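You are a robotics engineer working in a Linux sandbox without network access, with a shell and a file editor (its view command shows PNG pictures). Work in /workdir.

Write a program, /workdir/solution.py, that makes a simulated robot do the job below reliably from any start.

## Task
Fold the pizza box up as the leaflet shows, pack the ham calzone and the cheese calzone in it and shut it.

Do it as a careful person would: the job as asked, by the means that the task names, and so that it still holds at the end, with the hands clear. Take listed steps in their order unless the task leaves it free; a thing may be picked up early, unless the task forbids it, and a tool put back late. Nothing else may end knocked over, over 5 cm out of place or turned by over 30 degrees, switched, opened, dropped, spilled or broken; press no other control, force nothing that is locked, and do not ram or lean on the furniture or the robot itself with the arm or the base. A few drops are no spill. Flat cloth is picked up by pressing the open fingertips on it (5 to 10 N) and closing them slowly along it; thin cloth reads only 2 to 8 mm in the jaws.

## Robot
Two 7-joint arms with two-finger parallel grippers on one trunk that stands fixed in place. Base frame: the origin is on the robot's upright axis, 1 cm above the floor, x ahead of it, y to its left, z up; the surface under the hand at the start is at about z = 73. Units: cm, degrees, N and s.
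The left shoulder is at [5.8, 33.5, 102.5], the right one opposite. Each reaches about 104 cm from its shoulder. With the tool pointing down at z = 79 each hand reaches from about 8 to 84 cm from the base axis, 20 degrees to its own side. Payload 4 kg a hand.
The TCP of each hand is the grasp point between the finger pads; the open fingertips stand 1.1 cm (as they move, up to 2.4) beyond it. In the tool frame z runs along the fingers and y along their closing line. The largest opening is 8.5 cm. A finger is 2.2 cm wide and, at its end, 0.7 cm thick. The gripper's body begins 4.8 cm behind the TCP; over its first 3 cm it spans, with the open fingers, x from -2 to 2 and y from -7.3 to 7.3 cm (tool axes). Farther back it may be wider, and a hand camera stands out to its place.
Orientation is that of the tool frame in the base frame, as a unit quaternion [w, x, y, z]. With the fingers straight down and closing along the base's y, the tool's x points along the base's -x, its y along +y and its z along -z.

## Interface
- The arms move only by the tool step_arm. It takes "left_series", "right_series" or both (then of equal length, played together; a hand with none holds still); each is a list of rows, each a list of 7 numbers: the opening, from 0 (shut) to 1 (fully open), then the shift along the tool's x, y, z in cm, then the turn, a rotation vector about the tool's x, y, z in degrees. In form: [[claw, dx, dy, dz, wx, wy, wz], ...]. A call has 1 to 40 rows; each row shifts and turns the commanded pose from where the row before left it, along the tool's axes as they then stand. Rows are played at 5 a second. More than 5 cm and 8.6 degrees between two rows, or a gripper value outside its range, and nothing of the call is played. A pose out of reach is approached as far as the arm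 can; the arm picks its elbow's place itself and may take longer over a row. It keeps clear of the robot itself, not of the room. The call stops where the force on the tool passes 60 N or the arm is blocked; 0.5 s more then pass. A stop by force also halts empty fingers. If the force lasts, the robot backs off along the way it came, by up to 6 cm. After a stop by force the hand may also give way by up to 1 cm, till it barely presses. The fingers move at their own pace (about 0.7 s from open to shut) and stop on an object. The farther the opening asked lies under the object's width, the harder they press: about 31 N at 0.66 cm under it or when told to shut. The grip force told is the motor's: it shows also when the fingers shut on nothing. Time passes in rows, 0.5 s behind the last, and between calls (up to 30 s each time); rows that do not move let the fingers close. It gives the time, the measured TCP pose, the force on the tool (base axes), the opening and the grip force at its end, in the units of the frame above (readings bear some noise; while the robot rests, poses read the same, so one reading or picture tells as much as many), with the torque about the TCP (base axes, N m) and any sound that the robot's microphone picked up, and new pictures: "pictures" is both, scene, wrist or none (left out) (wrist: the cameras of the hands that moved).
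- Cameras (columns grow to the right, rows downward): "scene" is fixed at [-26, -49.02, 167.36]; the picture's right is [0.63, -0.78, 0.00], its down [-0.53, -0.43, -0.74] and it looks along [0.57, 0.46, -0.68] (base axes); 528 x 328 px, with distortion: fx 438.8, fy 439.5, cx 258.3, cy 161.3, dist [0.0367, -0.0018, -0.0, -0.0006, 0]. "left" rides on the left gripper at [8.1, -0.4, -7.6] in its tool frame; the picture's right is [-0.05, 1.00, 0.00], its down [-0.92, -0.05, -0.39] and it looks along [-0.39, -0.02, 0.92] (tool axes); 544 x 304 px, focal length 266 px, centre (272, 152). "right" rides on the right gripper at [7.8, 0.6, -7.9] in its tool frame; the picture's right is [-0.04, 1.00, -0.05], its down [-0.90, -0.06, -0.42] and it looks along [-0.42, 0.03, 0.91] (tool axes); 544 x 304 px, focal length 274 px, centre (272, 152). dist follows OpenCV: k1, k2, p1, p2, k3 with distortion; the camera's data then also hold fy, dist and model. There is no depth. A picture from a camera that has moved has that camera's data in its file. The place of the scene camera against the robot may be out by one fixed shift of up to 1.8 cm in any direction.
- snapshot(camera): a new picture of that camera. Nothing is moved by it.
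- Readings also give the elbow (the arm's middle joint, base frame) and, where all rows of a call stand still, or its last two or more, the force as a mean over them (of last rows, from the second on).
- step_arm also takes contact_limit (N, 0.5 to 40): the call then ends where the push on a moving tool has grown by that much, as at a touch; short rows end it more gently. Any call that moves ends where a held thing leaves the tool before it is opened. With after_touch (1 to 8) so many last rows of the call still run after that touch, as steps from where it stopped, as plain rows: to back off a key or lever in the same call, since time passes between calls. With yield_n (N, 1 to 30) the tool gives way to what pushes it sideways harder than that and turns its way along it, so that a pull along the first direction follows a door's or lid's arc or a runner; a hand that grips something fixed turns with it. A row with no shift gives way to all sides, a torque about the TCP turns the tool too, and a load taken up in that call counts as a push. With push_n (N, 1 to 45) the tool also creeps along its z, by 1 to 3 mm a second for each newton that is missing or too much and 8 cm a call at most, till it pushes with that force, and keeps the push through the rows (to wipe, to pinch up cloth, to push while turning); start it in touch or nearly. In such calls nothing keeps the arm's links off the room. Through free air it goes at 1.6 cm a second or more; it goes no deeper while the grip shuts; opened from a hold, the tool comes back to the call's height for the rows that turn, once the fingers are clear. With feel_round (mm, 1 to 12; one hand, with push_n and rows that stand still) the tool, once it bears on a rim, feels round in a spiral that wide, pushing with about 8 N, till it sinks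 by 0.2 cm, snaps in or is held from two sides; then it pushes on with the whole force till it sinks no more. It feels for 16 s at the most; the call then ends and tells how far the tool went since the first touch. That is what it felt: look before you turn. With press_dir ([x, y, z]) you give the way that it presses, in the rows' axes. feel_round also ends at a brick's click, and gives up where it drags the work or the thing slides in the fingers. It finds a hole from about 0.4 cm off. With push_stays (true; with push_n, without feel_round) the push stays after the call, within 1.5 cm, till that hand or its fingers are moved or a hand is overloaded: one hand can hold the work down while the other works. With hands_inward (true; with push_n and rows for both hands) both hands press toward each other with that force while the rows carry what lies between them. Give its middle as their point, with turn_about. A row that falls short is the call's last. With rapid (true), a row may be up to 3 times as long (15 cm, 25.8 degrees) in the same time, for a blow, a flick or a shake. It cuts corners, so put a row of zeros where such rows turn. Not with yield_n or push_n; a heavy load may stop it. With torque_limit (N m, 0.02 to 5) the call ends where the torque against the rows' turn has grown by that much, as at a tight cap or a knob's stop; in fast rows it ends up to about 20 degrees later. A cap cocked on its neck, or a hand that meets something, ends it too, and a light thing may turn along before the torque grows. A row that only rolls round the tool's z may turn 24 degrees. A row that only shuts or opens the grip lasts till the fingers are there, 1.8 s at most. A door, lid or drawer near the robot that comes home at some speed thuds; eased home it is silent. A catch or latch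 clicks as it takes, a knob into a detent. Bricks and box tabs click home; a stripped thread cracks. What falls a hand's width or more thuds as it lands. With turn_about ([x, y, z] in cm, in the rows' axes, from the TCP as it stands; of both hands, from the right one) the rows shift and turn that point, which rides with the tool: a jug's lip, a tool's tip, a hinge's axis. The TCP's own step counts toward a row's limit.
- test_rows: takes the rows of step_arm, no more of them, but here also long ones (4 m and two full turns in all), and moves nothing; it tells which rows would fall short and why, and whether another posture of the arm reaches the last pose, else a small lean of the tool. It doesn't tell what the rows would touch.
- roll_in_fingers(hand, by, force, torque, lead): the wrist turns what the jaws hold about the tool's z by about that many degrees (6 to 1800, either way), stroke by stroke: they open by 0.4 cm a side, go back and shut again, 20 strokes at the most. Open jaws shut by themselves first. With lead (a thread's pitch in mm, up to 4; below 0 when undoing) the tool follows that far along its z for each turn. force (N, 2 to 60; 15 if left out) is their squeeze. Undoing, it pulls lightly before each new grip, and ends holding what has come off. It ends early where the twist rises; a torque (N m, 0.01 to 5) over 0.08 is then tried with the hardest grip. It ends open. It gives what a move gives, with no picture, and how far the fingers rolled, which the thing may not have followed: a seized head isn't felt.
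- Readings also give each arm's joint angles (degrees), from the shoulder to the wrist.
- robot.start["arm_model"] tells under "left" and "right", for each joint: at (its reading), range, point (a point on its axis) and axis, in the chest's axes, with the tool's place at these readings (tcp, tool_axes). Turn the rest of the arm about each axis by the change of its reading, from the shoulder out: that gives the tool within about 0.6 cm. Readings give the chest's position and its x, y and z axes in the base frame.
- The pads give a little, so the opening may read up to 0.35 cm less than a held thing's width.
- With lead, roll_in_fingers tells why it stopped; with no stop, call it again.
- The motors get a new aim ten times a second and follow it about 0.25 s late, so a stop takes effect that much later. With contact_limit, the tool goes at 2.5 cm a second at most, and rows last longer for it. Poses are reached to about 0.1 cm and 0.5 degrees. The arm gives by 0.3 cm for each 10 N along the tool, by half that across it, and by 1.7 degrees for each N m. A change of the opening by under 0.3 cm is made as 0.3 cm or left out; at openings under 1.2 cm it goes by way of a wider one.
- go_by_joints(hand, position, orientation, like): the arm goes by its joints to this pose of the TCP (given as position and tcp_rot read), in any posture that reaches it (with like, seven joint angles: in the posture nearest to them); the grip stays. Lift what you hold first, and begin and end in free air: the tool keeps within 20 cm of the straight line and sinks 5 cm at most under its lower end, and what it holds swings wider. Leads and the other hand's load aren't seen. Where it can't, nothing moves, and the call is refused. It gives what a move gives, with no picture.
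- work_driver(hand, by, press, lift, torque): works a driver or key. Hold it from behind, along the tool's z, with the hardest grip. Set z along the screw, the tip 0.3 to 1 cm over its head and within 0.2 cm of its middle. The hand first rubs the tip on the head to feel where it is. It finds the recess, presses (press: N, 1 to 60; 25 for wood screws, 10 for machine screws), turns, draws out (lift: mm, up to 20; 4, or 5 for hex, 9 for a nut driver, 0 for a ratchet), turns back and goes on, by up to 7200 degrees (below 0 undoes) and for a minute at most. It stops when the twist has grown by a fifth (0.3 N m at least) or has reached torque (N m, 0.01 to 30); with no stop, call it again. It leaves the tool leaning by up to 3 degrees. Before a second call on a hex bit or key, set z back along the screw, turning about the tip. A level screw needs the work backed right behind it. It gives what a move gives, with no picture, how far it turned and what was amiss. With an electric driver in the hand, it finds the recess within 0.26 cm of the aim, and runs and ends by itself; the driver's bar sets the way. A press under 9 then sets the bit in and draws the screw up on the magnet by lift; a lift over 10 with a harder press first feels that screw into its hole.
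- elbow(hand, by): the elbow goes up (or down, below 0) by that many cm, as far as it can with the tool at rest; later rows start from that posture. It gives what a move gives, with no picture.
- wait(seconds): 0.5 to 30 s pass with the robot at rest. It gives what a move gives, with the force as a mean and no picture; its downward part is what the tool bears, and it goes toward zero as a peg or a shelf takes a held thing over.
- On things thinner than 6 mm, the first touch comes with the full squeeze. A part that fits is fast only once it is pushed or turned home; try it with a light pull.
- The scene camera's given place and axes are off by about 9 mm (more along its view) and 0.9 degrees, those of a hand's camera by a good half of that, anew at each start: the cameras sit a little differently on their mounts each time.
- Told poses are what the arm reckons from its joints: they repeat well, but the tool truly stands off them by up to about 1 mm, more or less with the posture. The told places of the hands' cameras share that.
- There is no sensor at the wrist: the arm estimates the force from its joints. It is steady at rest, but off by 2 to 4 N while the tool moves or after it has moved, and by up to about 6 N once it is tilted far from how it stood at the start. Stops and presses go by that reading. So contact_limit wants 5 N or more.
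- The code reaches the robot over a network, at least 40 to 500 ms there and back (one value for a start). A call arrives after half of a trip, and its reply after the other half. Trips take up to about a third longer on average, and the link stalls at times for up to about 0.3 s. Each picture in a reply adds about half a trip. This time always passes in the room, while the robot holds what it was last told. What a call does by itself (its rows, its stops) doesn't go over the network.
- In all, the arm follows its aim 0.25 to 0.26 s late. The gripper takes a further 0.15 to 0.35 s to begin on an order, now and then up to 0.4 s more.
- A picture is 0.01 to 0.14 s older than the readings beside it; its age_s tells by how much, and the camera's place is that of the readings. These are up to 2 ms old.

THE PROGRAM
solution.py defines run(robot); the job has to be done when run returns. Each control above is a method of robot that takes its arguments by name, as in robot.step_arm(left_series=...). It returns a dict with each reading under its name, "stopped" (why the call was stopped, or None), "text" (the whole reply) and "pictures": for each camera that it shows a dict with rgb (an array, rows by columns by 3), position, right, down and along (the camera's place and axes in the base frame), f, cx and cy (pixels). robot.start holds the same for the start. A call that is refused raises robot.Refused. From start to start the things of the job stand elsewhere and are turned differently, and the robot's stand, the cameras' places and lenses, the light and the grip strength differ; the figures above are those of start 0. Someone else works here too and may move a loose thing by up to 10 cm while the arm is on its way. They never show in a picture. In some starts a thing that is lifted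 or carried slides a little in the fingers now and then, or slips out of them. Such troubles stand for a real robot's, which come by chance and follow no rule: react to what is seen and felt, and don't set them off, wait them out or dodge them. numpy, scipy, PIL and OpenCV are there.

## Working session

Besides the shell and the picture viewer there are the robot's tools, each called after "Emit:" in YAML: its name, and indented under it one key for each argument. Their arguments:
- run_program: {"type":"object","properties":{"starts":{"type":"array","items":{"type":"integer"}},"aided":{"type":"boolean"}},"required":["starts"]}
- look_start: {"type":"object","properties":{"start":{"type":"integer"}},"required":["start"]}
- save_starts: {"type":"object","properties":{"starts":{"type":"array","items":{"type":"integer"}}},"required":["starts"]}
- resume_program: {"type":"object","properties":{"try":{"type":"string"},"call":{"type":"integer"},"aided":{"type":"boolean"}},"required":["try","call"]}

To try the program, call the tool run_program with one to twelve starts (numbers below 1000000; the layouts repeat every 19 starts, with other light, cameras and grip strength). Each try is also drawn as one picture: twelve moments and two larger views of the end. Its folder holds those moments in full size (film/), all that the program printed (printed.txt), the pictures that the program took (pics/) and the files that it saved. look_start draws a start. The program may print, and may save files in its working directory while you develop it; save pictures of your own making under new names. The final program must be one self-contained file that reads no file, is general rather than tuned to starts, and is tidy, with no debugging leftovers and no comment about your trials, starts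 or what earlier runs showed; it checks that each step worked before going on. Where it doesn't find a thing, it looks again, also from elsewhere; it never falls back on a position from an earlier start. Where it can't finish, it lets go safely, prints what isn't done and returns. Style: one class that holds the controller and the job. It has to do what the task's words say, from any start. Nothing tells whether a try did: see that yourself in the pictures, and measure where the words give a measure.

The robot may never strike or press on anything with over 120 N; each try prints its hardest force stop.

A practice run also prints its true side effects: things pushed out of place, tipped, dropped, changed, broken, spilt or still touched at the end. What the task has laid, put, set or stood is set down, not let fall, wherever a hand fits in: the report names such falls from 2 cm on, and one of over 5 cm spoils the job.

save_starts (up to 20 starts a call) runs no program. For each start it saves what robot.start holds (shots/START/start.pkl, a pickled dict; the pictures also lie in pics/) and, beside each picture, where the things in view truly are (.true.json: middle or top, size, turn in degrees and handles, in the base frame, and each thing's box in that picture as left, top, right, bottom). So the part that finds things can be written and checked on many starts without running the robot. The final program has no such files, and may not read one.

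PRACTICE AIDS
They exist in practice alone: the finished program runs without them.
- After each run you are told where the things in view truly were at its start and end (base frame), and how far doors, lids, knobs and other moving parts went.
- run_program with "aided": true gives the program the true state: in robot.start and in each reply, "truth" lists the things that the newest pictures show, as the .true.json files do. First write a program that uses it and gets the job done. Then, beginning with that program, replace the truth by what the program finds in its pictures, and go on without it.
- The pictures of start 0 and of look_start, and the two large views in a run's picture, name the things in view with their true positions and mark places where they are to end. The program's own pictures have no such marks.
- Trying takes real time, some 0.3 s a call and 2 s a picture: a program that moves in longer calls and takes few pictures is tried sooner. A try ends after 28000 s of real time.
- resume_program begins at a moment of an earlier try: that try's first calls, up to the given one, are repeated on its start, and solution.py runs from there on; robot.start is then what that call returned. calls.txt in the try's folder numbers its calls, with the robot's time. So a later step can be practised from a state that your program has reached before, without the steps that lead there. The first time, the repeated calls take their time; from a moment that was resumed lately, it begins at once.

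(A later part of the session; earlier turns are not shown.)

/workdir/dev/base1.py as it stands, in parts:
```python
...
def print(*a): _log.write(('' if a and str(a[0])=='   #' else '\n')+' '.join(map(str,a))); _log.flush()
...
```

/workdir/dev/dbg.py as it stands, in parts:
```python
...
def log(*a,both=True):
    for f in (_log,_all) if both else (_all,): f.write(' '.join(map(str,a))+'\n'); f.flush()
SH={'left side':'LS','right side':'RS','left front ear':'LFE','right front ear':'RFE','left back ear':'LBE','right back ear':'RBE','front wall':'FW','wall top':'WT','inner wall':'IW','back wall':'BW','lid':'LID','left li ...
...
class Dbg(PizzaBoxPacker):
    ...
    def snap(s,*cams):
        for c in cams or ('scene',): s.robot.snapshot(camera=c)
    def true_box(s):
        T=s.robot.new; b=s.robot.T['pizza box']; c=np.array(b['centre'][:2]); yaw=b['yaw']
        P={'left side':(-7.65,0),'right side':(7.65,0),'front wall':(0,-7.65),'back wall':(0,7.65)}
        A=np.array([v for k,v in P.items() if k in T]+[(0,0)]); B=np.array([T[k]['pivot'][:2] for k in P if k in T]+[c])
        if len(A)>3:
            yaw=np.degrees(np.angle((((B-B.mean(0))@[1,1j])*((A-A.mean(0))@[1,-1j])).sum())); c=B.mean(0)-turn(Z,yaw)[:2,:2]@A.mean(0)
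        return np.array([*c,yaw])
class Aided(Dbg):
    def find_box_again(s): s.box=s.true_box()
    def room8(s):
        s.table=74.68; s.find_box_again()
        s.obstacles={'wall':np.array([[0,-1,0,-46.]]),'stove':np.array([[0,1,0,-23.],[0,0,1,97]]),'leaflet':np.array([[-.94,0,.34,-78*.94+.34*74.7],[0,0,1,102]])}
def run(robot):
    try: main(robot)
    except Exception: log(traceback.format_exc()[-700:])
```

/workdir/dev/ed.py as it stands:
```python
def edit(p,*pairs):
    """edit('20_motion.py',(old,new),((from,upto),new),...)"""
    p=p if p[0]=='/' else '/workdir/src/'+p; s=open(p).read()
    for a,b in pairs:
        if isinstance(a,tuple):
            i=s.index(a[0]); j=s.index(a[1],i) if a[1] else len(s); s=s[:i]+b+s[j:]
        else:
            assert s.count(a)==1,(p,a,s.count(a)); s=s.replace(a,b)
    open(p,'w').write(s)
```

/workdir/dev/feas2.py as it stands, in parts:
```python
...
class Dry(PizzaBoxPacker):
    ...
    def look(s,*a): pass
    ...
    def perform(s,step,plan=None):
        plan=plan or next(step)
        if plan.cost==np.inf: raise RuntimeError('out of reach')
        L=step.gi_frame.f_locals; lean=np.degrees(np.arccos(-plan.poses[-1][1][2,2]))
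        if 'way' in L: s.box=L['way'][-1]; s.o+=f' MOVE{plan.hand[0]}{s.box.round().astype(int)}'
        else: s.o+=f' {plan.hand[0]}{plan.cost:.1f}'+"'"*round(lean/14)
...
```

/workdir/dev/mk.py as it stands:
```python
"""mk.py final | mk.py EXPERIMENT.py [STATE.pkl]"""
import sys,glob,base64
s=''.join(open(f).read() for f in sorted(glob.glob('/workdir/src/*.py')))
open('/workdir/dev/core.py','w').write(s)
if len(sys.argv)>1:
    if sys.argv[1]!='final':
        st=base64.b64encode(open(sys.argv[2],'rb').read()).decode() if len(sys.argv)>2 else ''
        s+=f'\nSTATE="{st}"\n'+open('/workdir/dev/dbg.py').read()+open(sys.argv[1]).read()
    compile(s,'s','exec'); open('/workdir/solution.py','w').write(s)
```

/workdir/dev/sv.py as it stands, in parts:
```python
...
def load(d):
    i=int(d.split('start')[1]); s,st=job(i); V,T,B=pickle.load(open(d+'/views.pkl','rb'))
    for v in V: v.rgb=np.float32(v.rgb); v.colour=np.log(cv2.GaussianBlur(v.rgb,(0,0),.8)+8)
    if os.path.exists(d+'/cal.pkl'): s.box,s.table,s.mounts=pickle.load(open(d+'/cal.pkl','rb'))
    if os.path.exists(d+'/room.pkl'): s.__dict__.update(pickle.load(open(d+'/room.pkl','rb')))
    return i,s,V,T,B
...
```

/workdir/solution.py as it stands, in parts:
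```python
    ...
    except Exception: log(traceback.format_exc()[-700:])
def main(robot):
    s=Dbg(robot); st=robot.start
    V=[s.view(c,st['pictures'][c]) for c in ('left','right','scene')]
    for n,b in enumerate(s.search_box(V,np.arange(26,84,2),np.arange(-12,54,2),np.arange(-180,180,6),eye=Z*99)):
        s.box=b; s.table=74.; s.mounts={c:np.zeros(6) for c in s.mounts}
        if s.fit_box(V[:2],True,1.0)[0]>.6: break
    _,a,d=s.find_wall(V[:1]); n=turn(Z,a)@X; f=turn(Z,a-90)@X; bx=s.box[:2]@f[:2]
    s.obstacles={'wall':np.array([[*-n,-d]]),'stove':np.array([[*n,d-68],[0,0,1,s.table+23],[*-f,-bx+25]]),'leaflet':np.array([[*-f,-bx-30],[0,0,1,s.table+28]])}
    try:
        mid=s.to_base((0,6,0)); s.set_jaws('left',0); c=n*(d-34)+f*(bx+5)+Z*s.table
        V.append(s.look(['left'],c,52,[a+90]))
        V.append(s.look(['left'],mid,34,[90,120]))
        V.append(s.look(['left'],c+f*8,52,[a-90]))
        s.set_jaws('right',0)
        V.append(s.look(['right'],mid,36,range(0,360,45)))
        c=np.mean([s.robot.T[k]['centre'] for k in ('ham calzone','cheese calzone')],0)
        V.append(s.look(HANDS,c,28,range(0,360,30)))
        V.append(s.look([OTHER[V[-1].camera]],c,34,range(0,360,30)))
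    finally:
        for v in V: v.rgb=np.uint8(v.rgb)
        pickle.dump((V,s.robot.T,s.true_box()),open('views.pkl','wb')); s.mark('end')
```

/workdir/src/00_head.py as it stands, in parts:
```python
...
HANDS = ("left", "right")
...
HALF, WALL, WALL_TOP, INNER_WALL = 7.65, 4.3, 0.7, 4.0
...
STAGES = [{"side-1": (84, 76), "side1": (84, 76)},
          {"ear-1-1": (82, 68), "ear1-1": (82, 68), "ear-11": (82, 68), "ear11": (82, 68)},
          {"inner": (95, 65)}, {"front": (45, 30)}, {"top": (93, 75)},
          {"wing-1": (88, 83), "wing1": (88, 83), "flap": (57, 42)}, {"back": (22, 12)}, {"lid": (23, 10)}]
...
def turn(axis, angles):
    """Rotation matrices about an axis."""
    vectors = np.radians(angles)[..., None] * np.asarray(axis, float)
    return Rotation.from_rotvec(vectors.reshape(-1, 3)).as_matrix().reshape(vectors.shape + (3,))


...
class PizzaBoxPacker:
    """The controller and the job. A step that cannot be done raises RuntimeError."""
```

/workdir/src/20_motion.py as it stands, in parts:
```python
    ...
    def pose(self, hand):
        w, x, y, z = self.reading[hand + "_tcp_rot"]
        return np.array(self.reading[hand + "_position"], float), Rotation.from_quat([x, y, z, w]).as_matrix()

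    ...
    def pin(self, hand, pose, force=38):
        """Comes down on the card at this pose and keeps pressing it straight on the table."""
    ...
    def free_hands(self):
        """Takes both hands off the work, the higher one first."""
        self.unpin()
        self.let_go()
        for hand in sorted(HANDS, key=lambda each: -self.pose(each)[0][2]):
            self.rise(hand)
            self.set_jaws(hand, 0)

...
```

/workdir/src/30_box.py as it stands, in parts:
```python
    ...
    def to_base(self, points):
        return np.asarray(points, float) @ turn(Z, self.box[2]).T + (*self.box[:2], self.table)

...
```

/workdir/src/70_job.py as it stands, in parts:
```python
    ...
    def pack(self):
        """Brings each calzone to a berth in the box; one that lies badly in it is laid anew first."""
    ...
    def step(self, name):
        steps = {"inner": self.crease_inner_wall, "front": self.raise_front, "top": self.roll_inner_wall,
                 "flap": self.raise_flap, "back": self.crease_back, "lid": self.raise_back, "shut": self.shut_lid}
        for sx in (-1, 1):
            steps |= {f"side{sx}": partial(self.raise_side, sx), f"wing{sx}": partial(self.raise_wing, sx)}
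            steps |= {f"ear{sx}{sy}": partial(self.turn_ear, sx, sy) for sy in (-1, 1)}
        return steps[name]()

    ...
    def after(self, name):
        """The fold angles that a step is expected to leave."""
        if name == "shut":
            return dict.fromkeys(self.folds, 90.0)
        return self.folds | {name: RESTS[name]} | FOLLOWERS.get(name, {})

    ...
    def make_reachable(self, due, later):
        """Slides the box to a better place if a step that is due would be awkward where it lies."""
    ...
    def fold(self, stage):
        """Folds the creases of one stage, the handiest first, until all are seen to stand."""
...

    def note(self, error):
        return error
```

```bash
cd /workdir/dev && python3 - <<'E'
from ed import edit
edit('70_job.py',(("    def note(self, error):",None),'''    def is_shut(self):
        """Looks whether the lid lies flat on the box, and else measures how far it has sprung open."""
        ajar, self.folds = self.folds | {"back": 50, "lid": 45}, self.after("shut")
        box, view = self.box, self.look(HANDS, self.to_base((0, 0, WALL)), 34)
        if self.fit_box([view]) > 0.65 and self.folds["back"] + self.folds["lid"] > 172:
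            return True
        self.box, self.folds = box, ajar
        self.inspect(("back", "lid", "flap"))
        return False

    def shut(self):
        trouble = "it springs open"
        for _ in range(5):
            self.make_reachable(["shut"], [])
            self.pack()
            try:
                self.perform(self.step("shut"))
            except RuntimeError as error:
                trouble = self.note(error)
            if self.is_shut():
                return
        raise RuntimeError(f"the lid is not shut: {trouble}")

    def do_job(self):
        try:
            self.survey(self.robot.start["pictures"])
        except RuntimeError as error:
            self.note(error)
            self.survey({})
        for stage in STAGES:
            self.fold(stage)
        self.shut()

    def note(self, error):
        return error


def run(robot):
    packer = PizzaBoxPacker(robot)
    try:
        packer.do_job()
    except (RuntimeError, robot.Refused) as error:
        print(f"The job is not done: {error}.")
        with suppress(RuntimeError, robot.Refused):
            packer.free_hands()
'''))
edit('/workdir/dev/feas2.py',("np.arccos(-plan.poses[-1][1][2,2])","np.arccos(min(1,-plan.poses[-1][1][2,2]))"))
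edit('/workdir/dev/dbg.py',(("class Aided(Dbg):","def run(robot):"),'''class Stop(Exception): pass
class Shadow(Dbg):
    patience=0
    def err(s):
        if 'pizza box' not in s.robot.new: return '[?]'
        d=(s.box-s.true_box()+180)%360-180; d[:2]=(d*(1,1,0)@turn(Z,s.box[2]))[:2]; return str(d)
    def ferr(s,names=None):
        T=s.robot.new; return ' '.join(f"{SH[v]}={s.folds[k]:.0f}/{T[v]['now']:.0f}" for k,v in NM.items() if v in T and (k in (names or ()) or abs(s.folds[k]-T[v]['now'])>8))
    def note(s,e):
        tb=traceback.extract_tb(e.__traceback__); log('!!',s.robot.n,str(e)[:110],'<',' '.join(f.name for f in tb[1:]))
        s.patience-=1
        if s.patience<0: s.snap('scene'); raise Stop()
        return e
    def fit_box(s,views,**k):
        s.share=super().fit_box(views,**k); return s.share
    def view(s,*a):
        v=super().view(*a)
        if len(a)<2 or not a[1]: pickle.dump((s.reading|{'pictures':None},s.robot.new,s.true_box(),{k:x for k,x in s.__dict__.items() if k not in('robot','reading','last')}),open(f'view{s.robot.n}.pkl','wb'))
        return v
    def track_box(s,hands):
        b=s.box.copy()
        try: super().track_box(hands)
        finally: log(f'  track {s.robot.n} {s.share:.2f} moved{s.box-b} err{s.err()}',both=s.share<.6 or 'pizza box' in s.robot.new and (abs((s.box-s.true_box()+180)%360-180)>(.25,.25,1)).any())
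    def inspect(s,creases=()):
        try: return super().inspect(creases)
        finally: log(f'  inspect {s.robot.n} {s.share:.2f} err{s.err()}',s.ferr(creases)); s.save()
    def save(s):
        r=s.robot; pickle.dump({k:v for k,v in s.__dict__.items() if k not in('robot','reading','last','patience')}|{'n':r.n,'T':r.T},open(f'state{r.n}.pkl','wb'))
    def survey(s,p):
        super().survey(p); T=s.robot.T
        log(f'survey {s.robot.n} box{s.box} err{s.err()} table {s.table:.2f}/{T["pizza box"]["centre"][2]-.15:.2f}'); s.save()
    def perform(s,step,plan=None):
        plan=plan or next(step); L=step.gi_frame.f_locals
        ln=lambda a:f'{np.degrees(np.arccos(min(1,-a[2,2]))):.0f}'
        if plan.cost<np.inf: log(s.robot.n,step.__name__,*[L[k] for k in ('name','sx','sy') if k in L],L['way'][-1] if 'way' in L else '',plan.hand[0],f'c{plan.cost:.1f} lean',ln(plan.poses[-1][1]),ln(plan.pin.pose[1]) if plan.pin else '')
        super().perform(step,plan)
    def pack_one(s,c,berth,plan):
        if plan.cost<np.inf: log(s.robot.n,'pack',c.place,c.yaw,berth[0],plan.hand[0],f'c{plan.cost:.1f}',plan.tag[1:])
        super().pack_one(c,berth,plan)
NM={'side-1':'left side','side1':'right side','ear-1-1':'left front ear','ear1-1':'right front ear','ear-11':'left back ear','ear11':'right back ear','front':'front wall','top':'wall top','inner':'inner wall','back':'back wall','lid':'lid','wing-1':'left lid wing','wing1':'right lid wing','flap':'lid flap'}
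'''),("    except Exception: log(","    except Stop: pass\n    except Exception: log("))
open('/workdir/dev/full.py','w').write('''
def main(robot):
    s=Shadow(robot)
    s.do_job(); log('DONE',s.robot.n,s.reading['t'],s.ferr(NM))
''')
E
cd /workdir; python3 dev/mk.py dev/full.py; python3 - <<'E'
import json,glob
T=json.load(open(glob.glob('/workdir/shots/8/pics/*scene*.true.json')[0]))
for t in (T if isinstance(T,list) else T['truth'] if 'truth' in T else T.values()):
    if isinstance(t,dict) and t['name'] in('pizza box','pizza box left side','ham calzone'): print(t)
E
```

```text
(no output)
```

Emit:
run_program:
  starts: [8,0,10,12]
  aided: true

```text
start 8: the program ran to its end; ended at 90 s after 36 calls; force stops 0; side effects: none; picture: runs/051_start8/film.png
truly, at the start (base frame, cm): pizza box middle [40.5, 12.3, 74.8], turned -89.0 degrees; ham calzone middle [53.9, -9.2, 77.0], turned 110.0 degrees; pizza box inside top [40.7, 12.3, 75.0], turned -89.0 degrees; cheese calzone middle [43.9, -10.2, 77.0], turned -165.0 degrees; baking board middle [49.1, -10.7, 75.2], turned -89.0 degrees; pizza box left back ear middle [50.2, 22.2, 74.8], turned to 0.0 degrees (shut 90.0, open 0.0); pizza box back wall middle [50.4, 12.4, 74.8], turned to -0.0 degrees (shut 90.0, open 0.0); pizza box left lid wing middle [59.8, 21.4, 74.8], turned to 0.0 degrees (shut 90.0, open 0.0); pizza box left side middle [40.4, 22.1, 74.8], turned to 0.0 degrees (shut 90.0, open 0.0); pizza box lid middle [59.7, 12.6, 74.8], turned to -0.0 degrees (shut 90.0, open 0.0); pizza box right back ear middle [50.4, 2.7, 74.8], turned to 0.0 degrees (shut 90.0, open 0.0); pizza box right lid wing middle [60.1, 3.7, 74.8], turned to 0.0 degrees (shut 90.0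, open 0.0); pizza box lid flap middle [68.5, 12.7, 74.8], turned to 0.0 degrees (shut 90.0, open 0.0); pizza box right side middle [40.7, 2.5, 74.8], turned to 0.0 degrees (shut 90.0, open 0.0); pizza box left front ear middle [30.4, 22.0, 74.8], turned to -0.0 degrees (shut 90.0, open 0.0); pizza box front wall middle [30.7, 12.2, 74.8], turned to -0.0 degrees (shut 90.0, open 0.0)
truly, at the end (base frame, cm): pizza box middle [40.6, 12.3, 74.8], turned -89.0 degrees; ham calzone middle [53.9, -9.2, 77.0], turned 110.0 degrees; pizza box inside top [40.7, 12.3, 75.0], turned -89.0 degrees; cheese calzone middle [43.9, -10.2, 77.0], turned -165.0 degrees; pizza box left side middle [40.5, 20.2, 77.0], turned to 81.9 degrees (shut 90.0, open 0.0); pizza box right side middle [40.7, 2.4, 74.8], turned to 0.0 degrees (shut 90.0, open 0.0); pizza box left back ear middle [50.1, 21.2, 76.8], turned to -21.3 degrees (shut 90.0, open 0.0); pizza box left front ear middle [30.6, 21.1, 76.8], turned to -21.3 degrees (shut 90.0, open 0.0); pizza box back wall middle [50.4, 12.4, 74.8], turned to 0.0 degrees (shut 90.0, open 0.0); pizza box right back ear middle [50.4, 2.6, 74.8], turned to 0.0 degrees (shut 90.0, open 0.0); pizza box front wall middle [30.7, 12.1, 74.8], turned to 0.0 degrees (shut 90.0, open 0.0); pizza box right front ear middle [30.7, 2.3, 74.8], turned to 0.0 degrees (shut 90.0, open 0.0); pizza box wall top middle [28.3, 12.1, 74.8], turned to -0.0 degrees (shut 90.0, open 0.0); pizza box inner wall middle [25.8, 12.1, 74.8], turned to -0.0 degrees (shut 90.0, open 0.0); pizza box lid middle [59.7, 12.5, 74.8], turned to -0.0 degrees (shut 90.0, open 0.0); pizza box left lid wing middle [59.9, 21.3, 74.8], turned to 0.0 degrees (shut 90.0, open 0.0)
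truly, parts that move: pizza box left back ear turns from 90 (shut) to 0 (open) degrees: 0 at the start, -46.5 to 0 on the way, -21.3 at the end; pizza box back wall turns from 90 (shut) to 0 (open) degrees: -0 at the start, -0 to -0 on the way, 0 at the end; pizza box left lid wing turns from 90 (shut) to 0 (open) degrees: 0 at the start, 0 to 0 on the way, 0 at the end; pizza box left side turns from 90 (shut) to 0 (open) degrees: 0 at the start, 0 to 151.5 on the way, 81.9 at the end; pizza box lid turns from 90 (shut) to 0 (open) degrees: -0 at the start, -0 to -0 on the way, -0 at the end; pizza box right back ear turns from 90 (shut) to 0 (open) degrees: 0 at the start, 0 to 0 on the way, 0 at the end; pizza box right lid wing turns from 90 (shut) to 0 (open) degrees: 0 at the start, 0 to 0 on the way, 0 at the end; pizza box lid flap turns from 90 (shut) to 0 (open) degrees: 0 at the start, 0 to 0 on the way, 0 at the end

start 0: the program ran to its end; ended at 560 s after 246 calls; force stops 0; side effects: the hand isn't clear of pizza box; picture: runs/051_start0/film.png
truly, at the start (base frame, cm): pizza box middle [42.9, 13.3, 73.2], turned -129.0 degrees; ham calzone middle [43.5, -13.1, 75.2], turned 135.0 degrees; pizza box inside top [43.0, 13.2, 73.3], turned -129.0 degrees; cheese calzone middle [32.9, -13.6, 75.2], turned 67.0 degrees; pizza box left side middle [49.1, 20.9, 73.2], turned to 0.0 degrees (shut 90.0, open 0.0); pizza box right lid wing middle [52.3, -5.8, 73.2], turned to 0.0 degrees (shut 90.0, open 0.0); baking board middle [38.5, -12.9, 73.5], turned -96.0 degrees; pizza box left back ear middle [56.6, 14.7, 73.2], turned to 0.0 degrees (shut 90.0, open 0.0); pizza box left front ear middle [41.3, 27.3, 73.2], turned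 to -0.0 degrees (shut 90.0, open 0.0); pizza box back wall middle [50.5, 7.1, 73.2], turned to -0.0 degrees (shut 90.0, open 0.0); pizza box front wall middle [35.2, 19.5, 73.2], turned to -0.0 degrees (shut 90.0, open 0.0); pizza box right back ear middle [44.2, -0.4, 73.2], turned to 0.0 degrees (shut 90.0, open 0.0); pizza box lid flap middle [64.5, -4.3, 73.2], turned to 0.0 degrees (shut 90.0, open 0.0); pizza box wall top middle [33.3, 21.1, 73.2], turned to 0.0 degrees (shut 90.0, open 0.0); pizza box lid middle [57.7, 1.2, 73.2], turned to 0.0 degrees (shut 90.0, open 0.0); pizza box left lid wing middle [63.5, 7.9, 73.2], turned to 0.0 degrees (shut 90.0, open 0.0)
truly, at the end (base frame, cm): pizza box middle [42.5, 13.6, 73.2], turned -128.0 degrees; pizza box inside top [42.6, 13.5, 73.3], turned -128.0 degrees; cheese calzone middle [32.9, -13.6, 75.2], turned 67.0 degrees; pizza box wall top middle [36.7, 18.2, 77.5], turned to 93.1 degrees (shut 90.0, open 0.0); pizza box right front ear middle [33.7, 14.3, 75.3], turned to 89.5 degrees (shut 90.0, open 0.0); pizza box front wall middle [36.5, 18.4, 75.3], turned to 89.3 degrees (shut 90.0, open 0.0); pizza box inner wall middle [37.0, 17.9, 75.3], turned to 85.9 degrees (shut 90.0, open 0.0); pizza box right side middle [37.8, 7.6, 75.3], turned to 89.8 degrees (shut 90.0, open 0.0); pizza box left side middle [47.2, 19.7, 75.3], turned to 89.8 degrees (shut 90.0, open 0.0); pizza box right back ear middle [45.3, 4.8, 75.3], turned to 83.4 degrees (shut 90.0, open 0.0); pizza box left back ear middle [51.6, 13.1, 75.3], turned to 85.4 degrees (shut 90.0, open 0.0); pizza box back wall middle [50.2, 7.6, 73.2], turned to -0.1 degrees (shut 90.0, open 0.0); pizza box lid middle [57.6, 1.8, 73.2], turned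 to 0.1 degrees (shut 90.0, open 0.0); baking board middle [38.5, -12.9, 73.5], turned -96.0 degrees; pizza box lid flap middle [64.5, -3.6, 73.2], turned to 0.0 degrees (shut 90.0, open 0.0)
truly, parts that move: pizza box left side turns from 90 (shut) to 0 (open) degrees: 0 at the start, 0 to 146.7 on the way, 89.8 at the end; pizza box right lid wing turns from 90 (shut) to 0 (open) degrees: 0 at the start, 0 to 0 on the way, 0 at the end; pizza box left back ear turns from 90 (shut) to 0 (open) degrees: 0 at the start, -27.9 to 156.7 on the way, 85.4 at the end; pizza box left front ear turns from 90 (shut) to 0 (open) degrees: -0 at the start, -27.9 to 154.1 on the way, 89.5 at the end; pizza box back wall turns from 90 (shut) to 0 (open) degrees: -0 at the start, -0.8 to 0.1 on the way, -0.1 at the end; pizza box front wall turns from 90 (shut) to 0 (open) degrees: -0 at the start, -0.1 to 90.7 on the way, 89.3 at the end; pizza box right back ear turns from 90 (shut) to 0 (open) degrees: 0 at the start, -30.7 to 153.4 on the way, 83.4 at the end; pizza box lid flap turns from 90 (shut) to 0 (open) degrees: 0 at the start, 0 to 0 on the way, 0 at the end

start 10: the program ran to its end; ended at 455 s after 202 calls; force stops 0; side effects: pizza box inner is still touched; picture: runs/051_start10/film.png
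truly, at the start (base frame, cm): pizza box middle [50.1, 11.2, 73.7], turned -59.0 degrees; ham calzone middle [65.9, -8.0, 75.9], turned -34.0 degrees; pizza box inside top [50.3, 11.3, 73.8], turned -59.0 degrees; cheese calzone middle [74.9, -9.8, 75.9], turned 115.0 degrees; pizza box left back ear middle [53.4, 24.7, 73.7], turned to 0.0 degrees (shut 90.0, open 0.0); pizza box left side middle [45.0, 19.6, 73.7], turned to 0.0 degrees (shut 90.0, open 0.0); pizza box back wall middle [58.5, 16.3, 73.7], turned to -0.0 degrees (shut 90.0, open 0.0); pizza box left lid wing middle [62.2, 28.8, 73.7], turned to 0.0 degrees (shut 90.0, open 0.0); pizza box left front ear middle [36.5, 14.4, 73.7], turned to -0.0 degrees (shut 90.0, open 0.0); pizza box lid middle [66.5, 21.1, 73.7], turned to 0.0 degrees (shut 90.0, open 0.0); pizza box front wall middle [41.7, 6.1, 73.7], turned to -0.0 degrees (shut 90.0, open 0.0); pizza box wall top middle [39.6, 4.8, 73.7], turned to -0.0 degrees (shut 90.0, open 0.0); pizza box right back ear middle [63.5, 7.9, 73.7], turned to 0.0 degrees (shut 90.0, open 0.0); pizza box right side middle [55.2, 2.8, 73.7], turned to 0.0 degrees (shut 90.0, open 0.0); pizza box right front ear middle [46.6, -2.4, 73.7], turned to -0.0 degrees (shut 90.0, open 0.0); pizza box inner wall middle [37.5, 3.6, 73.7], turned to -0.0 degrees (shut 90.0, open 0.0)
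truly, at the end (base frame, cm): pizza box middle [50.6, 11.2, 73.7], turned -59.0 degrees; ham calzone middle [65.9, -8.0, 75.9], turned -34.0 degrees; pizza box inside top [50.8, 11.3, 73.8], turned -59.0 degrees; cheese calzone middle [74.9, -9.8, 75.9], turned 115.0 degrees; pizza box wall top middle [44.1, 7.3, 78.2], turned to 55.4 degrees (shut 90.0, open 0.0); pizza box inner wall middle [45.4, 8.1, 76.6], turned to 92.7 degrees (shut 90.0, open 0.0); pizza box right front ear middle [46.9, 3.1, 75.9], turned to 89.2 degrees (shut 90.0, open 0.0); pizza box front wall middle [44.0, 7.2, 75.8], turned to 86.7 degrees (shut 90.0, open 0.0); pizza box right side middle [54.6, 4.6, 75.8], turned to 87.7 degrees (shut 90.0, open 0.0); pizza box left side middle [46.6, 17.9, 75.8], turned to 87.7 degrees (shut 90.0, open 0.0); pizza box right back ear middle [59.9, 10.6, 75.9], turned to 84.1 degrees (shut 90.0, open 0.0); pizza box left back ear middle [54.5, 19.8, 75.9], turned to 81.7 degrees (shut 90.0, open 0.0); pizza box back wall middle [59.0, 16.3, 73.7], turned to -0.1 degrees (shut 90.0, open 0.0); pizza box lid middle [67.0, 21.1, 73.7], turned to 0.1 degrees (shut 90.0, open 0.0); pizza box right lid wing middle [71.8, 13.7, 73.7], turned to 0.0 degrees (shut 90.0, open 0.0); pizza box left lid wing middle [62.7, 28.8, 73.7], turned to 0.0 degrees (shut 90.0, open 0.0)
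truly, parts that move: pizza box left back ear turns from 90 (shut) to 0 (open) degrees: 0 at the start, -28 to 150.1 on the way, 81.7 at the end; pizza box left side turns from 90 (shut) to 0 (open) degrees: 0 at the start, 0 to 146.8 on the way, 87.7 at the end; pizza box back wall turns from 90 (shut) to 0 (open) degrees: -0 at the start, -0.6 to -0 on the way, -0.1 at the end; pizza box left lid wing turns from 90 (shut) to 0 (open) degrees: 0 at the start, 0 to 0 on the way, 0 at the end; pizza box left front ear turns from 90 (shut) to 0 (open) degrees: -0 at the start, -28 to 151.9 on the way, 89.2 at the end; pizza box lid turns from 90 (shut) to 0 (open) degrees: 0 at the start, 0 to 0.2 on the way, 0.1 at the end; pizza box front wall turns from 90 (shut) to 0 (open) degrees: -0 at the start, -0.1 to 90.7 on the way, 86.7 at the end; pizza box wall top turns from 90 (shut) to 0 (open) degrees: -0 at the start, -6.1 to 77.8 on the way, 55.4 at the end

start 12: the program ran to its end; ended at 565 s after 231 calls; force stops 0; side effects: pizza box front is still touched; pizza box inner is still touched; picture: runs/051_start12/film.png
truly, at the start (base frame, cm): pizza box middle [54.7, 13.1, 75.1], turned -98.0 degrees; ham calzone middle [65.6, -7.0, 77.2], turned 45.0 degrees; pizza box inside top [54.9, 13.1, 75.2], turned -98.0 degrees; cheese calzone middle [74.1, -13.3, 77.2], turned -152.0 degrees; pizza box left front ear middle [46.1, 24.2, 75.1], turned to -0.0 degrees (shut 90.0, open 0.0); pizza box left side middle [56.1, 22.8, 75.1], turned to 0.0 degrees (shut 90.0, open 0.0); pizza box front wall middle [45.0, 14.5, 75.1], turned to -0.0 degrees (shut 90.0, open 0.0); pizza box wall top middle [42.5, 14.8, 75.1], turned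 to -0.0 degrees (shut 90.0, open 0.0); pizza box inner wall middle [40.1, 15.1, 75.1], turned to -0.0 degrees (shut 90.0, open 0.0); pizza box left back ear middle [65.7, 21.5, 75.1], turned to 0.0 degrees (shut 90.0, open 0.0); pizza box right front ear middle [43.5, 4.8, 75.1], turned to -0.0 degrees (shut 90.0, open 0.0); pizza box back wall middle [64.5, 11.8, 75.1], turned to -0.0 degrees (shut 90.0, open 0.0); baking board middle [71.0, -10.7, 75.4], turned -113.0 degrees; pizza box right side middle [53.4, 3.4, 75.1], turned to 0.0 degrees (shut 90.0, open 0.0); pizza box right back ear middle [63.1, 2.1, 75.1], turned to 0.0 degrees (shut 90.0, open 0.0); pizza box left lid wing middle [75.2, 19.2, 75.1], turned to 0.0 degrees (shut 90.0, open 0.0)
truly, at the end (base frame, cm): pizza box middle [55.7, 13.5, 75.1], turned -97.0 degrees; ham calzone middle [65.6, -7.0, 77.2], turned 45.0 degrees; pizza box inside top [55.8, 13.5, 75.2], turned -97.0 degrees; cheese calzone middle [74.1, -13.3, 77.2], turned -152.0 degrees; pizza box wall top middle [48.4, 14.4, 79.4], turned to 89.7 degrees (shut 90.0, open 0.0); pizza box inner wall middle [48.7, 14.4, 77.2], turned to 91.0 degrees (shut 90.0, open 0.0); pizza box front wall middle [48.0, 14.5, 77.2], turned to 89.6 degrees (shut 90.0, open 0.0); pizza box right front ear middle [47.8, 9.5, 77.2], turned to 89.6 degrees (shut 90.0, open 0.0); pizza box right side middle [54.7, 5.9, 77.2], turned to 89.4 degrees (shut 90.0, open 0.0); pizza box left back ear middle [63.7, 17.8, 77.2], turned to 85.4 degrees (shut 90.0, open 0.0); pizza box right back ear middle [62.6, 7.4, 77.2], turned to 83.5 degrees (shut 90.0, open 0.0); pizza box left side middle [56.6, 21.2, 77.2], turned to 89.4 degrees (shut 90.0, open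 0.0); pizza box back wall middle [65.4, 12.4, 75.1], turned to -0.0 degrees (shut 90.0, open 0.0); pizza box lid middle [74.6, 11.2, 75.1], turned to 0.0 degrees (shut 90.0, open 0.0); pizza box left lid wing middle [76.0, 20.0, 75.1], turned to 0.0 degrees (shut 90.0, open 0.0); pizza box right lid wing middle [73.9, 2.4, 75.1], turned to 0.0 degrees (shut 90.0, open 0.0)
truly, parts that move: pizza box left front ear turns from 90 (shut) to 0 (open) degrees: -0 at the start, -28.5 to 152.5 on the way, 89.6 at the end; pizza box left side turns from 90 (shut) to 0 (open) degrees: 0 at the start, 0 to 146.9 on the way, 89.4 at the end; pizza box front wall turns from 90 (shut) to 0 (open) degrees: -0 at the start, -0 to 90.7 on the way, 89.6 at the end; pizza box wall top turns from 90 (shut) to 0 (open) degrees: -0 at the start, -0.9 to 91.3 on the way, 89.7 at the end; pizza box inner wall turns from 90 (shut) to 0 (open) degrees: -0 at the start, -1.5 to 154.3 on the way, 91 at the end; pizza box left back ear turns from 90 (shut) to 0 (open) degrees: 0 at the start, -28.5 to 154.1 on the way, 85.4 at the end; pizza box right front ear turns from 90 (shut) to 0 (open) degrees: -0 at the start, -28.5 to 151.9 on the way, 89.6 at the end; pizza box back wall turns from 90 (shut) to 0 (open) degrees: -0 at the start, -0.2 to -0 on the way, -0 at the end
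```

```bash
cd /workdir; cat > dev/logs.sh <<'E'
#!/bin/bash
# logs of the latest run; usage: logs.sh [tail lines]
cd /workdir; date; n=$(ls runs | sort | tail -1 | cut -c1-3); for d in runs/${n}_*; do echo "--- $d"; tail -${1:-60} $d/log.txt | cut -c1-230; done
E
chmod +x dev/logs.sh; dev/logs.sh
```

```text
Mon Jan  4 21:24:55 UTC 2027
--- runs/051_start0
11 touch_blank  l c0.1 lean 0 
  track 14 0.85 moved[ 0.4  0.2 -0.2] err[-0.3  0.3  0.2]
16 step t=50.7 l[ 0.4 -0.2 -1.1] F[ 2  0 -1]  #  {'stopped': "stopped in row 24 (left hand): the force on the tool changed by as much as was asked; the commanded pose now lies on the row's line, as far along as the tool got"}
survey 17 box[  43.    13.2 -129. ] err[0.  0.2 0.1] table 73.04/73.05
17 raise_panel side-1  l c1.5 lean 0 26
36 raise_panel side1  r c2.7 lean 14 26
  inspect 56 0.92 err[ 0.   0.1 -0.1] LS=81/81 RS=3/7 LBE=0/-11
56 raise_panel side1  r c2.9 lean 14 26
  inspect 76 0.83 err[-0.   0.   0.4] LS=81/80 RS=82/81 RFE=0/-12 LBE=0/-11 RBE=0/-12
76 turn_ear -1 1  l c0.8 lean 0 14
  track 86 0.81 moved[ 0.1  0.5 -0.7] err[-0.3 -0.2 -0. ]
91 turn_ear -1 -1  l c0.7 lean 0 14
105 turn_ear 1 -1  r c1.3 lean 0 26
  track 108 0.78 moved[ 0.2 -0.3  0.2] err[-0.2  0.3  0.1]
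119 turn_ear 1 1  r c2.2 lean 0 14
  track 123 0.85 moved[0.3 0.3 0.4] err[-0.4 -0.   0.9]
  inspect 137 0.86 err[-0.   0.  -0.1] LFE=111/84 RFE=82/82 LBE=86/86 RBE=83/84
137 crease_inner_wall  r c2.4 lean 14 14
  inspect 162 0.93 err[0.  0.1 0.3] LFE=111/84 WT=0/10 IW=94/86
162 raise_front  r c1.7 lean 14 14
  track 171 0.88 moved[0.2 0.2 0.9] err[-0.2  0.1  1.1]
  inspect 183 0.96 err[0.  0.1 0.3] LFE=111/84 FW=45/44 WT=-0/9 IW=87/78
183 roll_inner_wall  r c2.2 lean 24 14
207 step t=486.4 l[-3.9 -7.5  4.7] F[ 1 -2 43]  # LS=89 RS=89 WT=81 IW=99 {'heard': 'click, click'}
  inspect 217 0.72 err[-0.1 -0.1  0.5] WT=27/93
217 roll_inner_wall  r c2.3 lean 24 14
!! 245 the tabs did not click home < perform perform roll_inner_wall seat_tabs
--- runs/051_start10
11 touch_blank  r c0.1 lean 0 
  track 13 0.81 moved[-0.6  0.3 -0.4] err[-0.7 -0.5 -0.7]
15 step t=47.5 r[ 0.6  0.3 -0.5] F[-1  2  3]  #  {'stopped': "stopped in row 20 (right hand): the force on the tool changed by as much as was asked; the commanded pose now lies on the row's line, as far along as the tool got"}
survey 16 box[ 50.   11.2 -59.4] err[-0.  -0.1 -0.5] table 73.52/73.55
16 raise_panel side-1  l c2.2 lean 0 26
  track 18 0.76 moved[ 0.  -0.3  0.3] err[ 0.3 -0.3 -0.2]
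  track 24 0.60 moved[-0.1  0.4 -1.2] err[-0.2 -0.2 -1.4]
34 raise_panel side1  r c4.3 lean 28 14
  track 36 0.72 moved[0.3 0.  1.1] err[-0.3  0.1 -0.4]
  inspect 57 0.86 err[-0.1  0.  -0.1] LS=81/80 RS=7/9 LFE=0/-11 LBE=0/-11
57 raise_panel side1  r c3.5 lean 0 26
  track 65 0.54 moved[ 0.2  0.2 -0.1] err[-0.3  0.4 -0.7]
  inspect 78 0.80 err[-0.1  0.  -0.5] LS=80/80 RS=81/81 LFE=0/-11 RFE=0/-11 LBE=0/-11
78 turn_ear 1 -1  r c0.6 lean 0 14
  track 86 0.68 moved[ 0.5 -0.3 -0.8] err[ 0.3  0.3 -1. ]
91 turn_ear -1 1  l c0.5 lean 0 14
  track 93 0.82 moved[-0.1 -0.1  0.2] err[ 0.4  0.2 -0.7]
  track 99 0.65 moved[-0.   0.3  1.5] err[0.2 0.3 0.7]
104 turn_ear 1 1  l c1.1 lean 0 14
  track 112 0.87 moved[0.2 0.1 0.3] err[ 0.1  0.3 -0.1]
117 turn_ear -1 -1  r c1.2 lean 0 26
  inspect 133 0.92 err[-0.1  0.1 -0.5] LFE=85/82 RFE=106/85 LBE=81/82 RBE=84/84
133 crease_inner_wall  r c1.4 lean 0 26
  track 135 0.88 moved[ 0.1 -0.4 -0.4] err[ 0.3 -0.  -0.9]
  inspect 154 0.81 err[-0.2  0.  -0.8] RFE=108/85 WT=0/11 IW=95/86
154 raise_front  r c1.1 lean 0 26
  track 156 0.81 moved[ 0.3 -0.6  0.3] err[ 0.4  0.  -0.4]
  inspect 173 0.83 err[-0.2 -0.  -0.5] RFE=108/85 RBE=99/84 FW=46/44 WT=-0/10 IW=88/79
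173 roll_inner_wall  r c2.0 lean 24 14
  track 175 0.78 moved[ 0.1 -0.4 -0.1] err[ 0.2 -0.1 -0.6]
!! 201 the tabs did not click home < perform perform roll_inner_wall seat_tabs
--- runs/051_start12
11 touch_blank  l c0.1 lean 0 
  track 13 0.59 moved[ 0.2  0.2 -0. ] err[ 0.   0.1 -0.1]
15 step t=49.7 l[ 0.2 -0.2 -0.4] F[0 1 0]  #  {'stopped': "stopped in row 19 (left hand): the force on the tool changed by as much as was asked; the commanded pose now lies on the row's line, as far along as the tool got"}
survey 16 box[ 54.9  13.  -97.9] err[ 0.1  0.2 -0. ] table 74.90/74.95
16 raise_panel side-1  l c1.5 lean 0 26
35 raise_panel side1  r c2.7 lean 0 26
  inspect 56 0.89 err[ 0.2 -0.  -0.2] LS=81/81 RS=5/7 LFE=0/-12 LBE=0/-12
56 raise_panel side1  r c1.8 lean 0 26
  inspect 77 0.80 err[ 0.2  0.  -0.3] LS=80/81 RS=82/81 LFE=0/-12 RFE=0/-12 LBE=0/-12 RBE=0/-12
77 turn_ear -1 1  l c0.7 lean 0 14
91 turn_ear 1 -1  r c0.8 lean 0 14
104 turn_ear -1 -1  l c0.7 lean 0 14
118 turn_ear 1 1  r c2.4 lean 0 14
  inspect 134 0.93 err[ 0.2  0.  -0.1] LFE=104/83 RFE=83/83 LBE=87/86 RBE=85/84
134 crease_inner_wall  l c2.1 lean 14 14
  inspect 157 0.93 err[ 0.1 -0.  -0.2] LFE=105/83 WT=0/11 IW=96/86
157 raise_front  l c2.3 lean 14 14
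  inspect 177 0.95 err[ 0.1  0.  -0.1] LFE=105/83 FW=44/44 IW=93/82
177 roll_inner_wall  r c1.5 lean 12 14
  track 179 0.87 moved[ 0.  -0.1  0.3] err[0.2 0.  0.2]
191 step t=486.9 r[ 2.  -6.6  4. ] F[-2  1  1] w3.12 g0  # LS=84 RS=84 RFE=89 FW=85 WT=12 IW=108 {'stopped': 'stopped in row 3 (right hand): the held thing left the tool; the commanded pose is now the measured one'}
202 step t=507.0 r[ 1.9 -7.5  2.1] F[-2  0  0] w1.63 g0 pin[ 0.   0.  -0.2]  # WT=83 IW=97 {'heard': 'click, click'}
  inspect 211 0.91 err[0.1 0.  0.1] LFE=81/90 RFE=79/90 WT=11/90
211 roll_inner_wall  r c1.6 lean 0 26
!! 230 the left hand finds no free way < perform perform roll_inner_wall seat_tabs travel
--- runs/051_start8
11 touch_blank  l c0.2 lean 0 
16 step t=48.8 l[ 0.  -0.3 -0.8] F[1 1 1]  #  {'stopped': "stopped in row 22 (left hand): the force on the tool changed by as much as was asked; the commanded pose now lies on the row's line, as far along as the tool got"}
survey 17 box[ 40.5  12.5 -89.3] err[-0.2 -0.  -0. ] table 74.67/74.65
17 raise_panel side-1  l c1.7 lean 0 26
!! 35 the work is out of reach < perform perform take_places
```

```bash
cd /workdir; awk '$1>=24 && $1<=33 || $1>=43 && $1<=53 || $1>=65 && $1<=72' runs/051_start12/all.txt | cut -c1-170; echo; awk '$1>=183 && $1<=202' runs/051_start10/all.txt | cut -c1-170
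```

```text
24 snap t=None  #  
25 snap t=None  #  
26 step t=76.2 l[-14.   -0.    0.8] F[0 1 1]  #  
27 step t=77.7 l[-13.7   0.    0. ] F[0 1 1]  #  
28 step t=79.8 l[-13.1   0.    0.1] F[-14   1   1]  #  
29 step t=81.4 l[-13.    0.    0.1] F[-19   0   2]  #  
30 step t=85.0 l[-11.4   0.    3.5] F[-16  -3  11]  # LS=51 
31 step t=87.4 l[-13.5  -0.    2.4] F[2 1 0]  # LS=23 
32 step t=95.4 l[-5.9 -0.   2.1] F[-6 -4 11]  # LS=147 LFE=-28 LBE=-28 
33 step t=99.0 l[-10.9  -0.    7.1] F[ 0  2 -2]  # LS=81 LFE=-12 LBE=-12 
43 snap t=None  #  
44 step t=124.2 r[14.1 -0.1  0.8] F[-1  0  1]  #  
45 step t=126.5 r[13.7 -0.   0.1] F[0 1 2]  #  
46 step t=128.6 r[13.   0.   0.1] F[14 -3  8]  #  
47 step t=129.9 r[13.   0.   0.1] F[19 -4 10]  #  
48 step t=133.4 r[10.1  0.   2.9] F[0 0 0] pin[-0.2  0.   0. ]  # RS=6 piz[ 54.9  13.3  75.1 -98.    0. ] 
49 step t=136.0 r[13.5  0.   2.3] F[-1  0  1]  #  
50 step t=143.9 r[5.6 0.  1.3] F[-1  1  0]  #  
51 step t=147.5 r[10.9 -0.   6.9] F[-1  0  0]  #  
52 step t=149.6 l[-1.3  0.4  1.9] F[ 1  0 -3]  #  
53 step t=151.1 l[-1.3  0.4  8. ] F[ 1  1 -2]  #  
65 step t=177.7 r[14.  -0.1  0.9] F[-1  1  0]  #  
66 step t=179.2 r[13.7  0.   0.1] F[0 0 0]  #  
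67 step t=181.4 r[12.9  0.   0.1] F[15 -2  6]  #  
68 step t=182.7 r[12.9  0.1  0.1] F[19 -3  7]  #  
69 step t=186.5 r[10.6  0.1  3.1] F[ 7 -1  4]  # RS=64 
70 step t=189.0 r[13.5 -0.   2.4] F[-1 -1  0]  # RS=30 
71 step t=196.9 r[ 5.8 -0.   2.2] F[ 7 -3 10]  # RS=147 RFE=-28 RBE=-28 
72 step t=201.2 r[11.   0.   6.9] F[0 0 1]  # RS=81 RFE=-12 RBE=-12 

183 step t=423.1 r[ 1.9 -9.5  5. ] F[ 1  1 -2] w8.05 g0  #  
184 step t=425.8 r[ 1.8 -5.6  5.7] F[ 2 -1  0] w7.0 g1  # LFE=85 FW=74 
185 step t=428.8 r[ 1.8 -6.9  5. ] F[ 1  1 -4] w4.59 g18  # RS=76 RFE=84 FW=71 WT=-2 IW=99 
186 step t=431.2 r[ 1.9 -6.4  5. ] F[ 2  7 -1] w4.49 g30  # LFE=90 RFE=93 FW=78 WT=-6 IW=104 
187 step t=432.5 r[ 1.9 -6.5  4.4] F[0 5 2] w4.46 g29  # LS=86 RS=86 LFE=88 RFE=89 WT=4 IW=113 
188 step t=433.8 r[ 1.9 -6.5  4.4] F[ 2  3 14] w4.46 g29  # FW=76 
189 step t=435.1 r[ 1.8 -6.8  3.4] F[2 5 7] w1.65 g9  # LS=90 RS=90 LFE=90 FW=90 WT=8 IW=140 
190 step t=436.2 r[ 1.8 -6.8  3.4] F[1 6 5] w1.52 g30  # WT=13 
191 step t=438.1 l[-3.1  2.4  1.6] F[ 0 -2  0]  # WT=16 IW=138 
192 step t=439.4 l[-3.1  2.4  8.1] F[ 1 -2 -1]  #  
193 go_b t=441.1 l[-5.6 -7.3  8.1] F[1 0 0] gaps 5.2/1.9/2.7 16.7/14.5/14.6 # WT=18 
194 step t=442.0 l[-5.2 -7.8  6. ] F[ 1 -1  0]  #  
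195 step t=443.9 l[-5.3 -7.8  5.1] F[-10  -5  44]  # WT=24 IW=135 
196 step t=445.5 l[-5.2 -7.7  5.1] F[ 0 -1 43]  # WT=32 IW=132 
197 step t=448.6 r[ 1.8 -7.1  3.1] F[1 0 1] w1.65 g0 pin[-0.   0.2 -0.4]  # FW=88 WT=78 IW=91 
198 step t=450.1 r[ 1.8 -7.1  3.2] F[ 2 -1  2] w1.29 g32  # WT=76 IW=93 piz[ 50.7  11.2  73.7 -59.    0. ] 
199 step t=451.5 r[ 1.8 -7.1  3.3] F[ 1  0 -1] w2.44 g0  #  
200 step t=453.5 l[-5.1 -7.8  6.4] F[-1 -1  0]  # LS=88 RS=88 FW=87 WT=56 
201 step t=454.8 l[-7.8 -6.9 10.6] F[ 0 -1  0]  #  
202 snap t=None  #  
```

```bash
cd /workdir; awk '$1>=186 && $1<=205' runs/051_start12/all.txt | cut -c1-150; echo; awk '$1>=193 && $1<=211' runs/051_start0/all.txt | cut -c1-150; echo;  awk '$1>=44 && $1<=49' runs/051_start0/all.txt | cut -c1-150;  awk '$1>=45 && $1<=51' runs/051_start10/all.txt | cut -c1-150; grep -n -A22 "def roll_inner_wall" /tmp/src_old/40_fold.py | tail -14
```

```text
186 step t=474.4 r[ 2.1 -9.5 10.9] F[-2  0 -1] w7.99 g0  #  
187 step t=476.2 r[ 2.  -9.5  4.7] F[-1 -1  0] w7.97 g0  #  
188 step t=479.6 r[ 2.  -5.7  5.5] F[-2 -3 -1] w6.96 g1  # LFE=85 RFE=85 FW=74 
189 step t=482.9 r[ 2.  -7.   4.9] F[-1 -1  0] w3.91 g1  # IW=85 
190 step t=484.7 r[ 1.9 -6.6  4.8] F[-1 -1  5] w3.65 g4  # RS=78 LFE=88 RFE=94 FW=81 WT=8 IW=92 
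191 step t=486.9 r[ 2.  -6.6  4. ] F[-2  1  1] w3.12 g0  # LS=84 RS=84 RFE=89 FW=85 WT=12 IW=108 {'stopped': 'stopped in row 3 (right hand): the held 
192 step t=488.4 r[ 2.  -6.7  3.7] F[0 4 3] w3.17 g3  # IW=114 
193 step t=489.9 r[ 2.  -6.9  2.8] F[0 4 2] w2.35 g2  # LS=86 RS=86 LFE=90 FW=90 WT=17 IW=129 
194 step t=491.5 r[ 2.  -6.9  2.7] F[0 5 6] w1.8 g18  # WT=25 
195 step t=493.7 r[ 1.9 -7.2  2.5] F[1 2 7] w1.15 g32  # WT=46 IW=126 
196 step t=495.8 l[-1.9  2.4  1.4] F[ 2  1 -2]  # WT=57 IW=122 
197 step t=497.3 l[-1.9  2.4  8. ] F[ 1  1 -2]  #  
198 go_b t=500.2 l[-5.2 -7.2  8.3] F[ 0  2 -2] gaps 3.7/2.5/4.4 10.4/10.4/16.4 #  
199 step t=501.5 l[-3.9 -7.1  6.3] F[ 0  2 -1]  #  
200 step t=503.6 l[-3.9 -7.1  5.2] F[ -2 -10  42]  # WT=64 IW=116 
201 step t=505.3 l[-3.9 -7.1  5.2] F[ 2  1 42]  # LS=88 RS=88 WT=68 IW=112 
202 step t=507.0 r[ 1.9 -7.5  2.1] F[-2  0  0] w1.63 g0 pin[ 0.   0.  -0.2]  # WT=83 IW=97 {'heard': 'click, click'}
203 step t=508.9 r[ 2.  -7.3  2. ] F[-3  2  0] w0.96 g40  # WT=90 IW=90 
204 step t=510.7 r[ 1.9 -7.4  2.1] F[-2  0  0] w2.52 g0  #  
205 step t=512.8 l[-3.9 -7.1  6.7] F[ 1  0 -2]  #  

193 step t=460.6 r[ 1.9 -9.3 11.2] F[0 4 1] w8.0 g0  #  
194 step t=462.3 r[ 1.8 -9.5  4.9] F[0 2 0] w8.0 g0  #  
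195 step t=465.1 r[ 1.8 -5.6  5.7] F[ 0  1 -2] w6.92 g1  # LFE=86 RFE=86 FW=79 
196 step t=467.5 r[ 1.8 -6.9  5.1] F[0 2 1] w3.96 g1  # IW=81 
197 step t=469.2 r[ 1.8 -6.7  5.3] F[ 5  4 11] w3.72 g4  # LFE=89 RFE=89 FW=81 WT=7 IW=88 
198 step t=470.9 r[ 1.7 -6.6  4.9] F[ 2  5 12] w3.2 g7  # LS=82 RS=82 LFE=92 RFE=92 FW=85 IW=101 
199 step t=472.8 r[ 1.7 -6.9  3. ] F[-1  7  3] w2.36 g1  # LS=87 RS=87 LFE=90 RFE=90 FW=90 WT=16 IW=130 
200 step t=474.4 r[ 1.7 -6.9  2.8] F[2 8 6] w1.68 g19  # WT=26 
201 step t=476.3 r[ 1.7 -7.2  2.7] F[2 6 5] w1.24 g30  # WT=41 IW=127 
202 step t=478.3 l[-1.8  2.7  2. ] F[ 1 -1 -2]  # WT=53 IW=124 
203 step t=479.7 l[-1.9  2.7  8.1] F[ 2 -1 -2]  # WT=57 IW=122 
204 go_b t=481.6 l[-4.5 -7.3  8.2] F[1 0 0] gaps 6.2/3.5/3.5 16.6/15.7/15.7 #  
205 step t=482.6 l[-4.  -7.7  6.1] F[ 1 -1 -2]  # piz[  42.8   13.5   73.2 -129.     0. ] 
206 step t=484.7 l[-3.9 -7.5  4.9] F[ 6 -8 40]  # WT=73 IW=107 
207 step t=486.4 l[-3.9 -7.5  4.7] F[ 1 -2 43]  # LS=89 RS=89 WT=81 IW=99 {'heard': 'click, click'}
208 step t=488.7 r[ 1.8 -7.4  2.3] F[1 3 0] w1.56 g0 pin[-0.  -0.1 -0.2]  # WT=95 IW=86 
209 step t=490.3 r[ 1.8 -7.4  2.3] F[-1  2  0] w0.96 g30  #  
210 step t=491.9 r[ 1.7 -7.4  2.4] F[ 0  3 -1] w2.56 g0  #  
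211 step t=493.9 l[-4.  -7.6  6.5] F[ 2  0 -4]  # WT=93 piz[  42.5   13.6   73.2 -128.     0. ] 

44 snap t=None  #  
45 step t=114.5 r[14.1  0.6  1. ] F[-1  0 -1]  #  
46 step t=115.9 r[13.7  0.5  0.2] F[ 0  2 -1]  #  
47 step t=117.9 r[13.   0.5  0.1] F[21  0  7]  #  
48 step t=121.5 r[10.4  0.6  3.4] F[0 0 0]  # RS=6 
49 step t=123.7 r[13.5  0.6  2.6] F[1 1 0]  #  
45 step t=120.3 r[13.6  0.6  0.3] F[1 1 0]  #  
46 step t=122.2 r[13.   0.7  0.3] F[12  1  1]  #  
47 step t=123.6 r[13.   0.6  0.3] F[17  1  1]  #  
48 step t=126.9 r[10.   0.7  3. ] F[ 0  0 -1]  # RS=8 
49 step t=129.3 r[13.4  0.7  2.7] F[ 0  0 -2]  #  
50 step t=137.1 r[5.5 0.7 1.7] F[1 1 0]  #  
51 step t=140.4 r[10.9  0.6  7.4] F[ 0  1 -2]  #  
126-        self.glide(hand, [self.astride(*keys[1], heading)], pace=2)
127-        for tips in (((-8.6, 3.6), (-2.5, 6.8)), ((-8.6, 3.6), (-5.2, 5.6)), ((-8.6, 3.6), (-5.2, 4.6)),
128-                     ((-8.5, 3.3), (-5.4, 3.3)), ((-8.3, 2.4), (-6.0, 2.4)), ((-8.0, 1.9), (-6.7, 1.9))):
129-            any(self.glide(hand, [self.astride(*tips, heading)], pace=0.4) for _ in range(3))
130-        self.set_jaws(hand, 0)
131-        return hand, heading
132-
133-    @staticmethod
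134-    def on_lid(back, lid, far, deep):
135-        """The box point that lies `far` along the lid and `deep` on its inner side, for these fold angles."""
136-        return (0, HALF, CARD / 2) + turn(X, back) @ (Y * WALL + turn(X, lid) @ (0, far, deep))
137-
138-    def crease_back(self):
139-        """Takes a wing in the jaws and swings the lid and the back wall up as one piece."""
```

```bash
cd /workdir; sed -n '184,191p' runs/051_start10/calls.txt | cut -c1-400; ls runs/051_start10 | head -80 | tr '\n' ' '; grep -h -o "'[^']*so far[^']*': [^}]*" runs/0[2-4]*/*.txt | cut -c1-260 | awk 'NR%8==1' | head -5;  grep -h -o "'[^']*joints allow[^']*': [^}]*" runs/0[0-4]*/*.txt | cut -c1-260 | head -2
```

```text
184 425.8 s step_arm
185 428.8 s step_arm
186 431.2 s step_arm
187 432.5 s step_arm
188 433.8 s step_arm
189 435.1 s step_arm
190 436.2 s step_arm
191 438.1 s step_arm
all.txt calls.txt film film.png log.txt pics printed.txt solution.py state133.pkl state154.pkl state16.pkl state173.pkl state57.pkl state78.pkl view106.pkl view11.pkl view111.pkl view112.pkl view119.pkl view124.pkl view125.pkl view13.pkl view133.pkl view135.pkl view140.pkl view141.pkl view154.pkl view156.pkl view161.pkl view162.pkl view173.pkl view175.pkl view18.pkl view180.pkl view181.pkl view23.pkl view24.pkl view36.pkl view4.pkl view42.pkl view43.pkl view57.pkl view59.pkl view6.pkl view64.pkl view65.pkl view78.pkl view8.pkl view80.pkl view85.pkl view86.pkl view93.pkl view98.pkl view99.pkl 
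```

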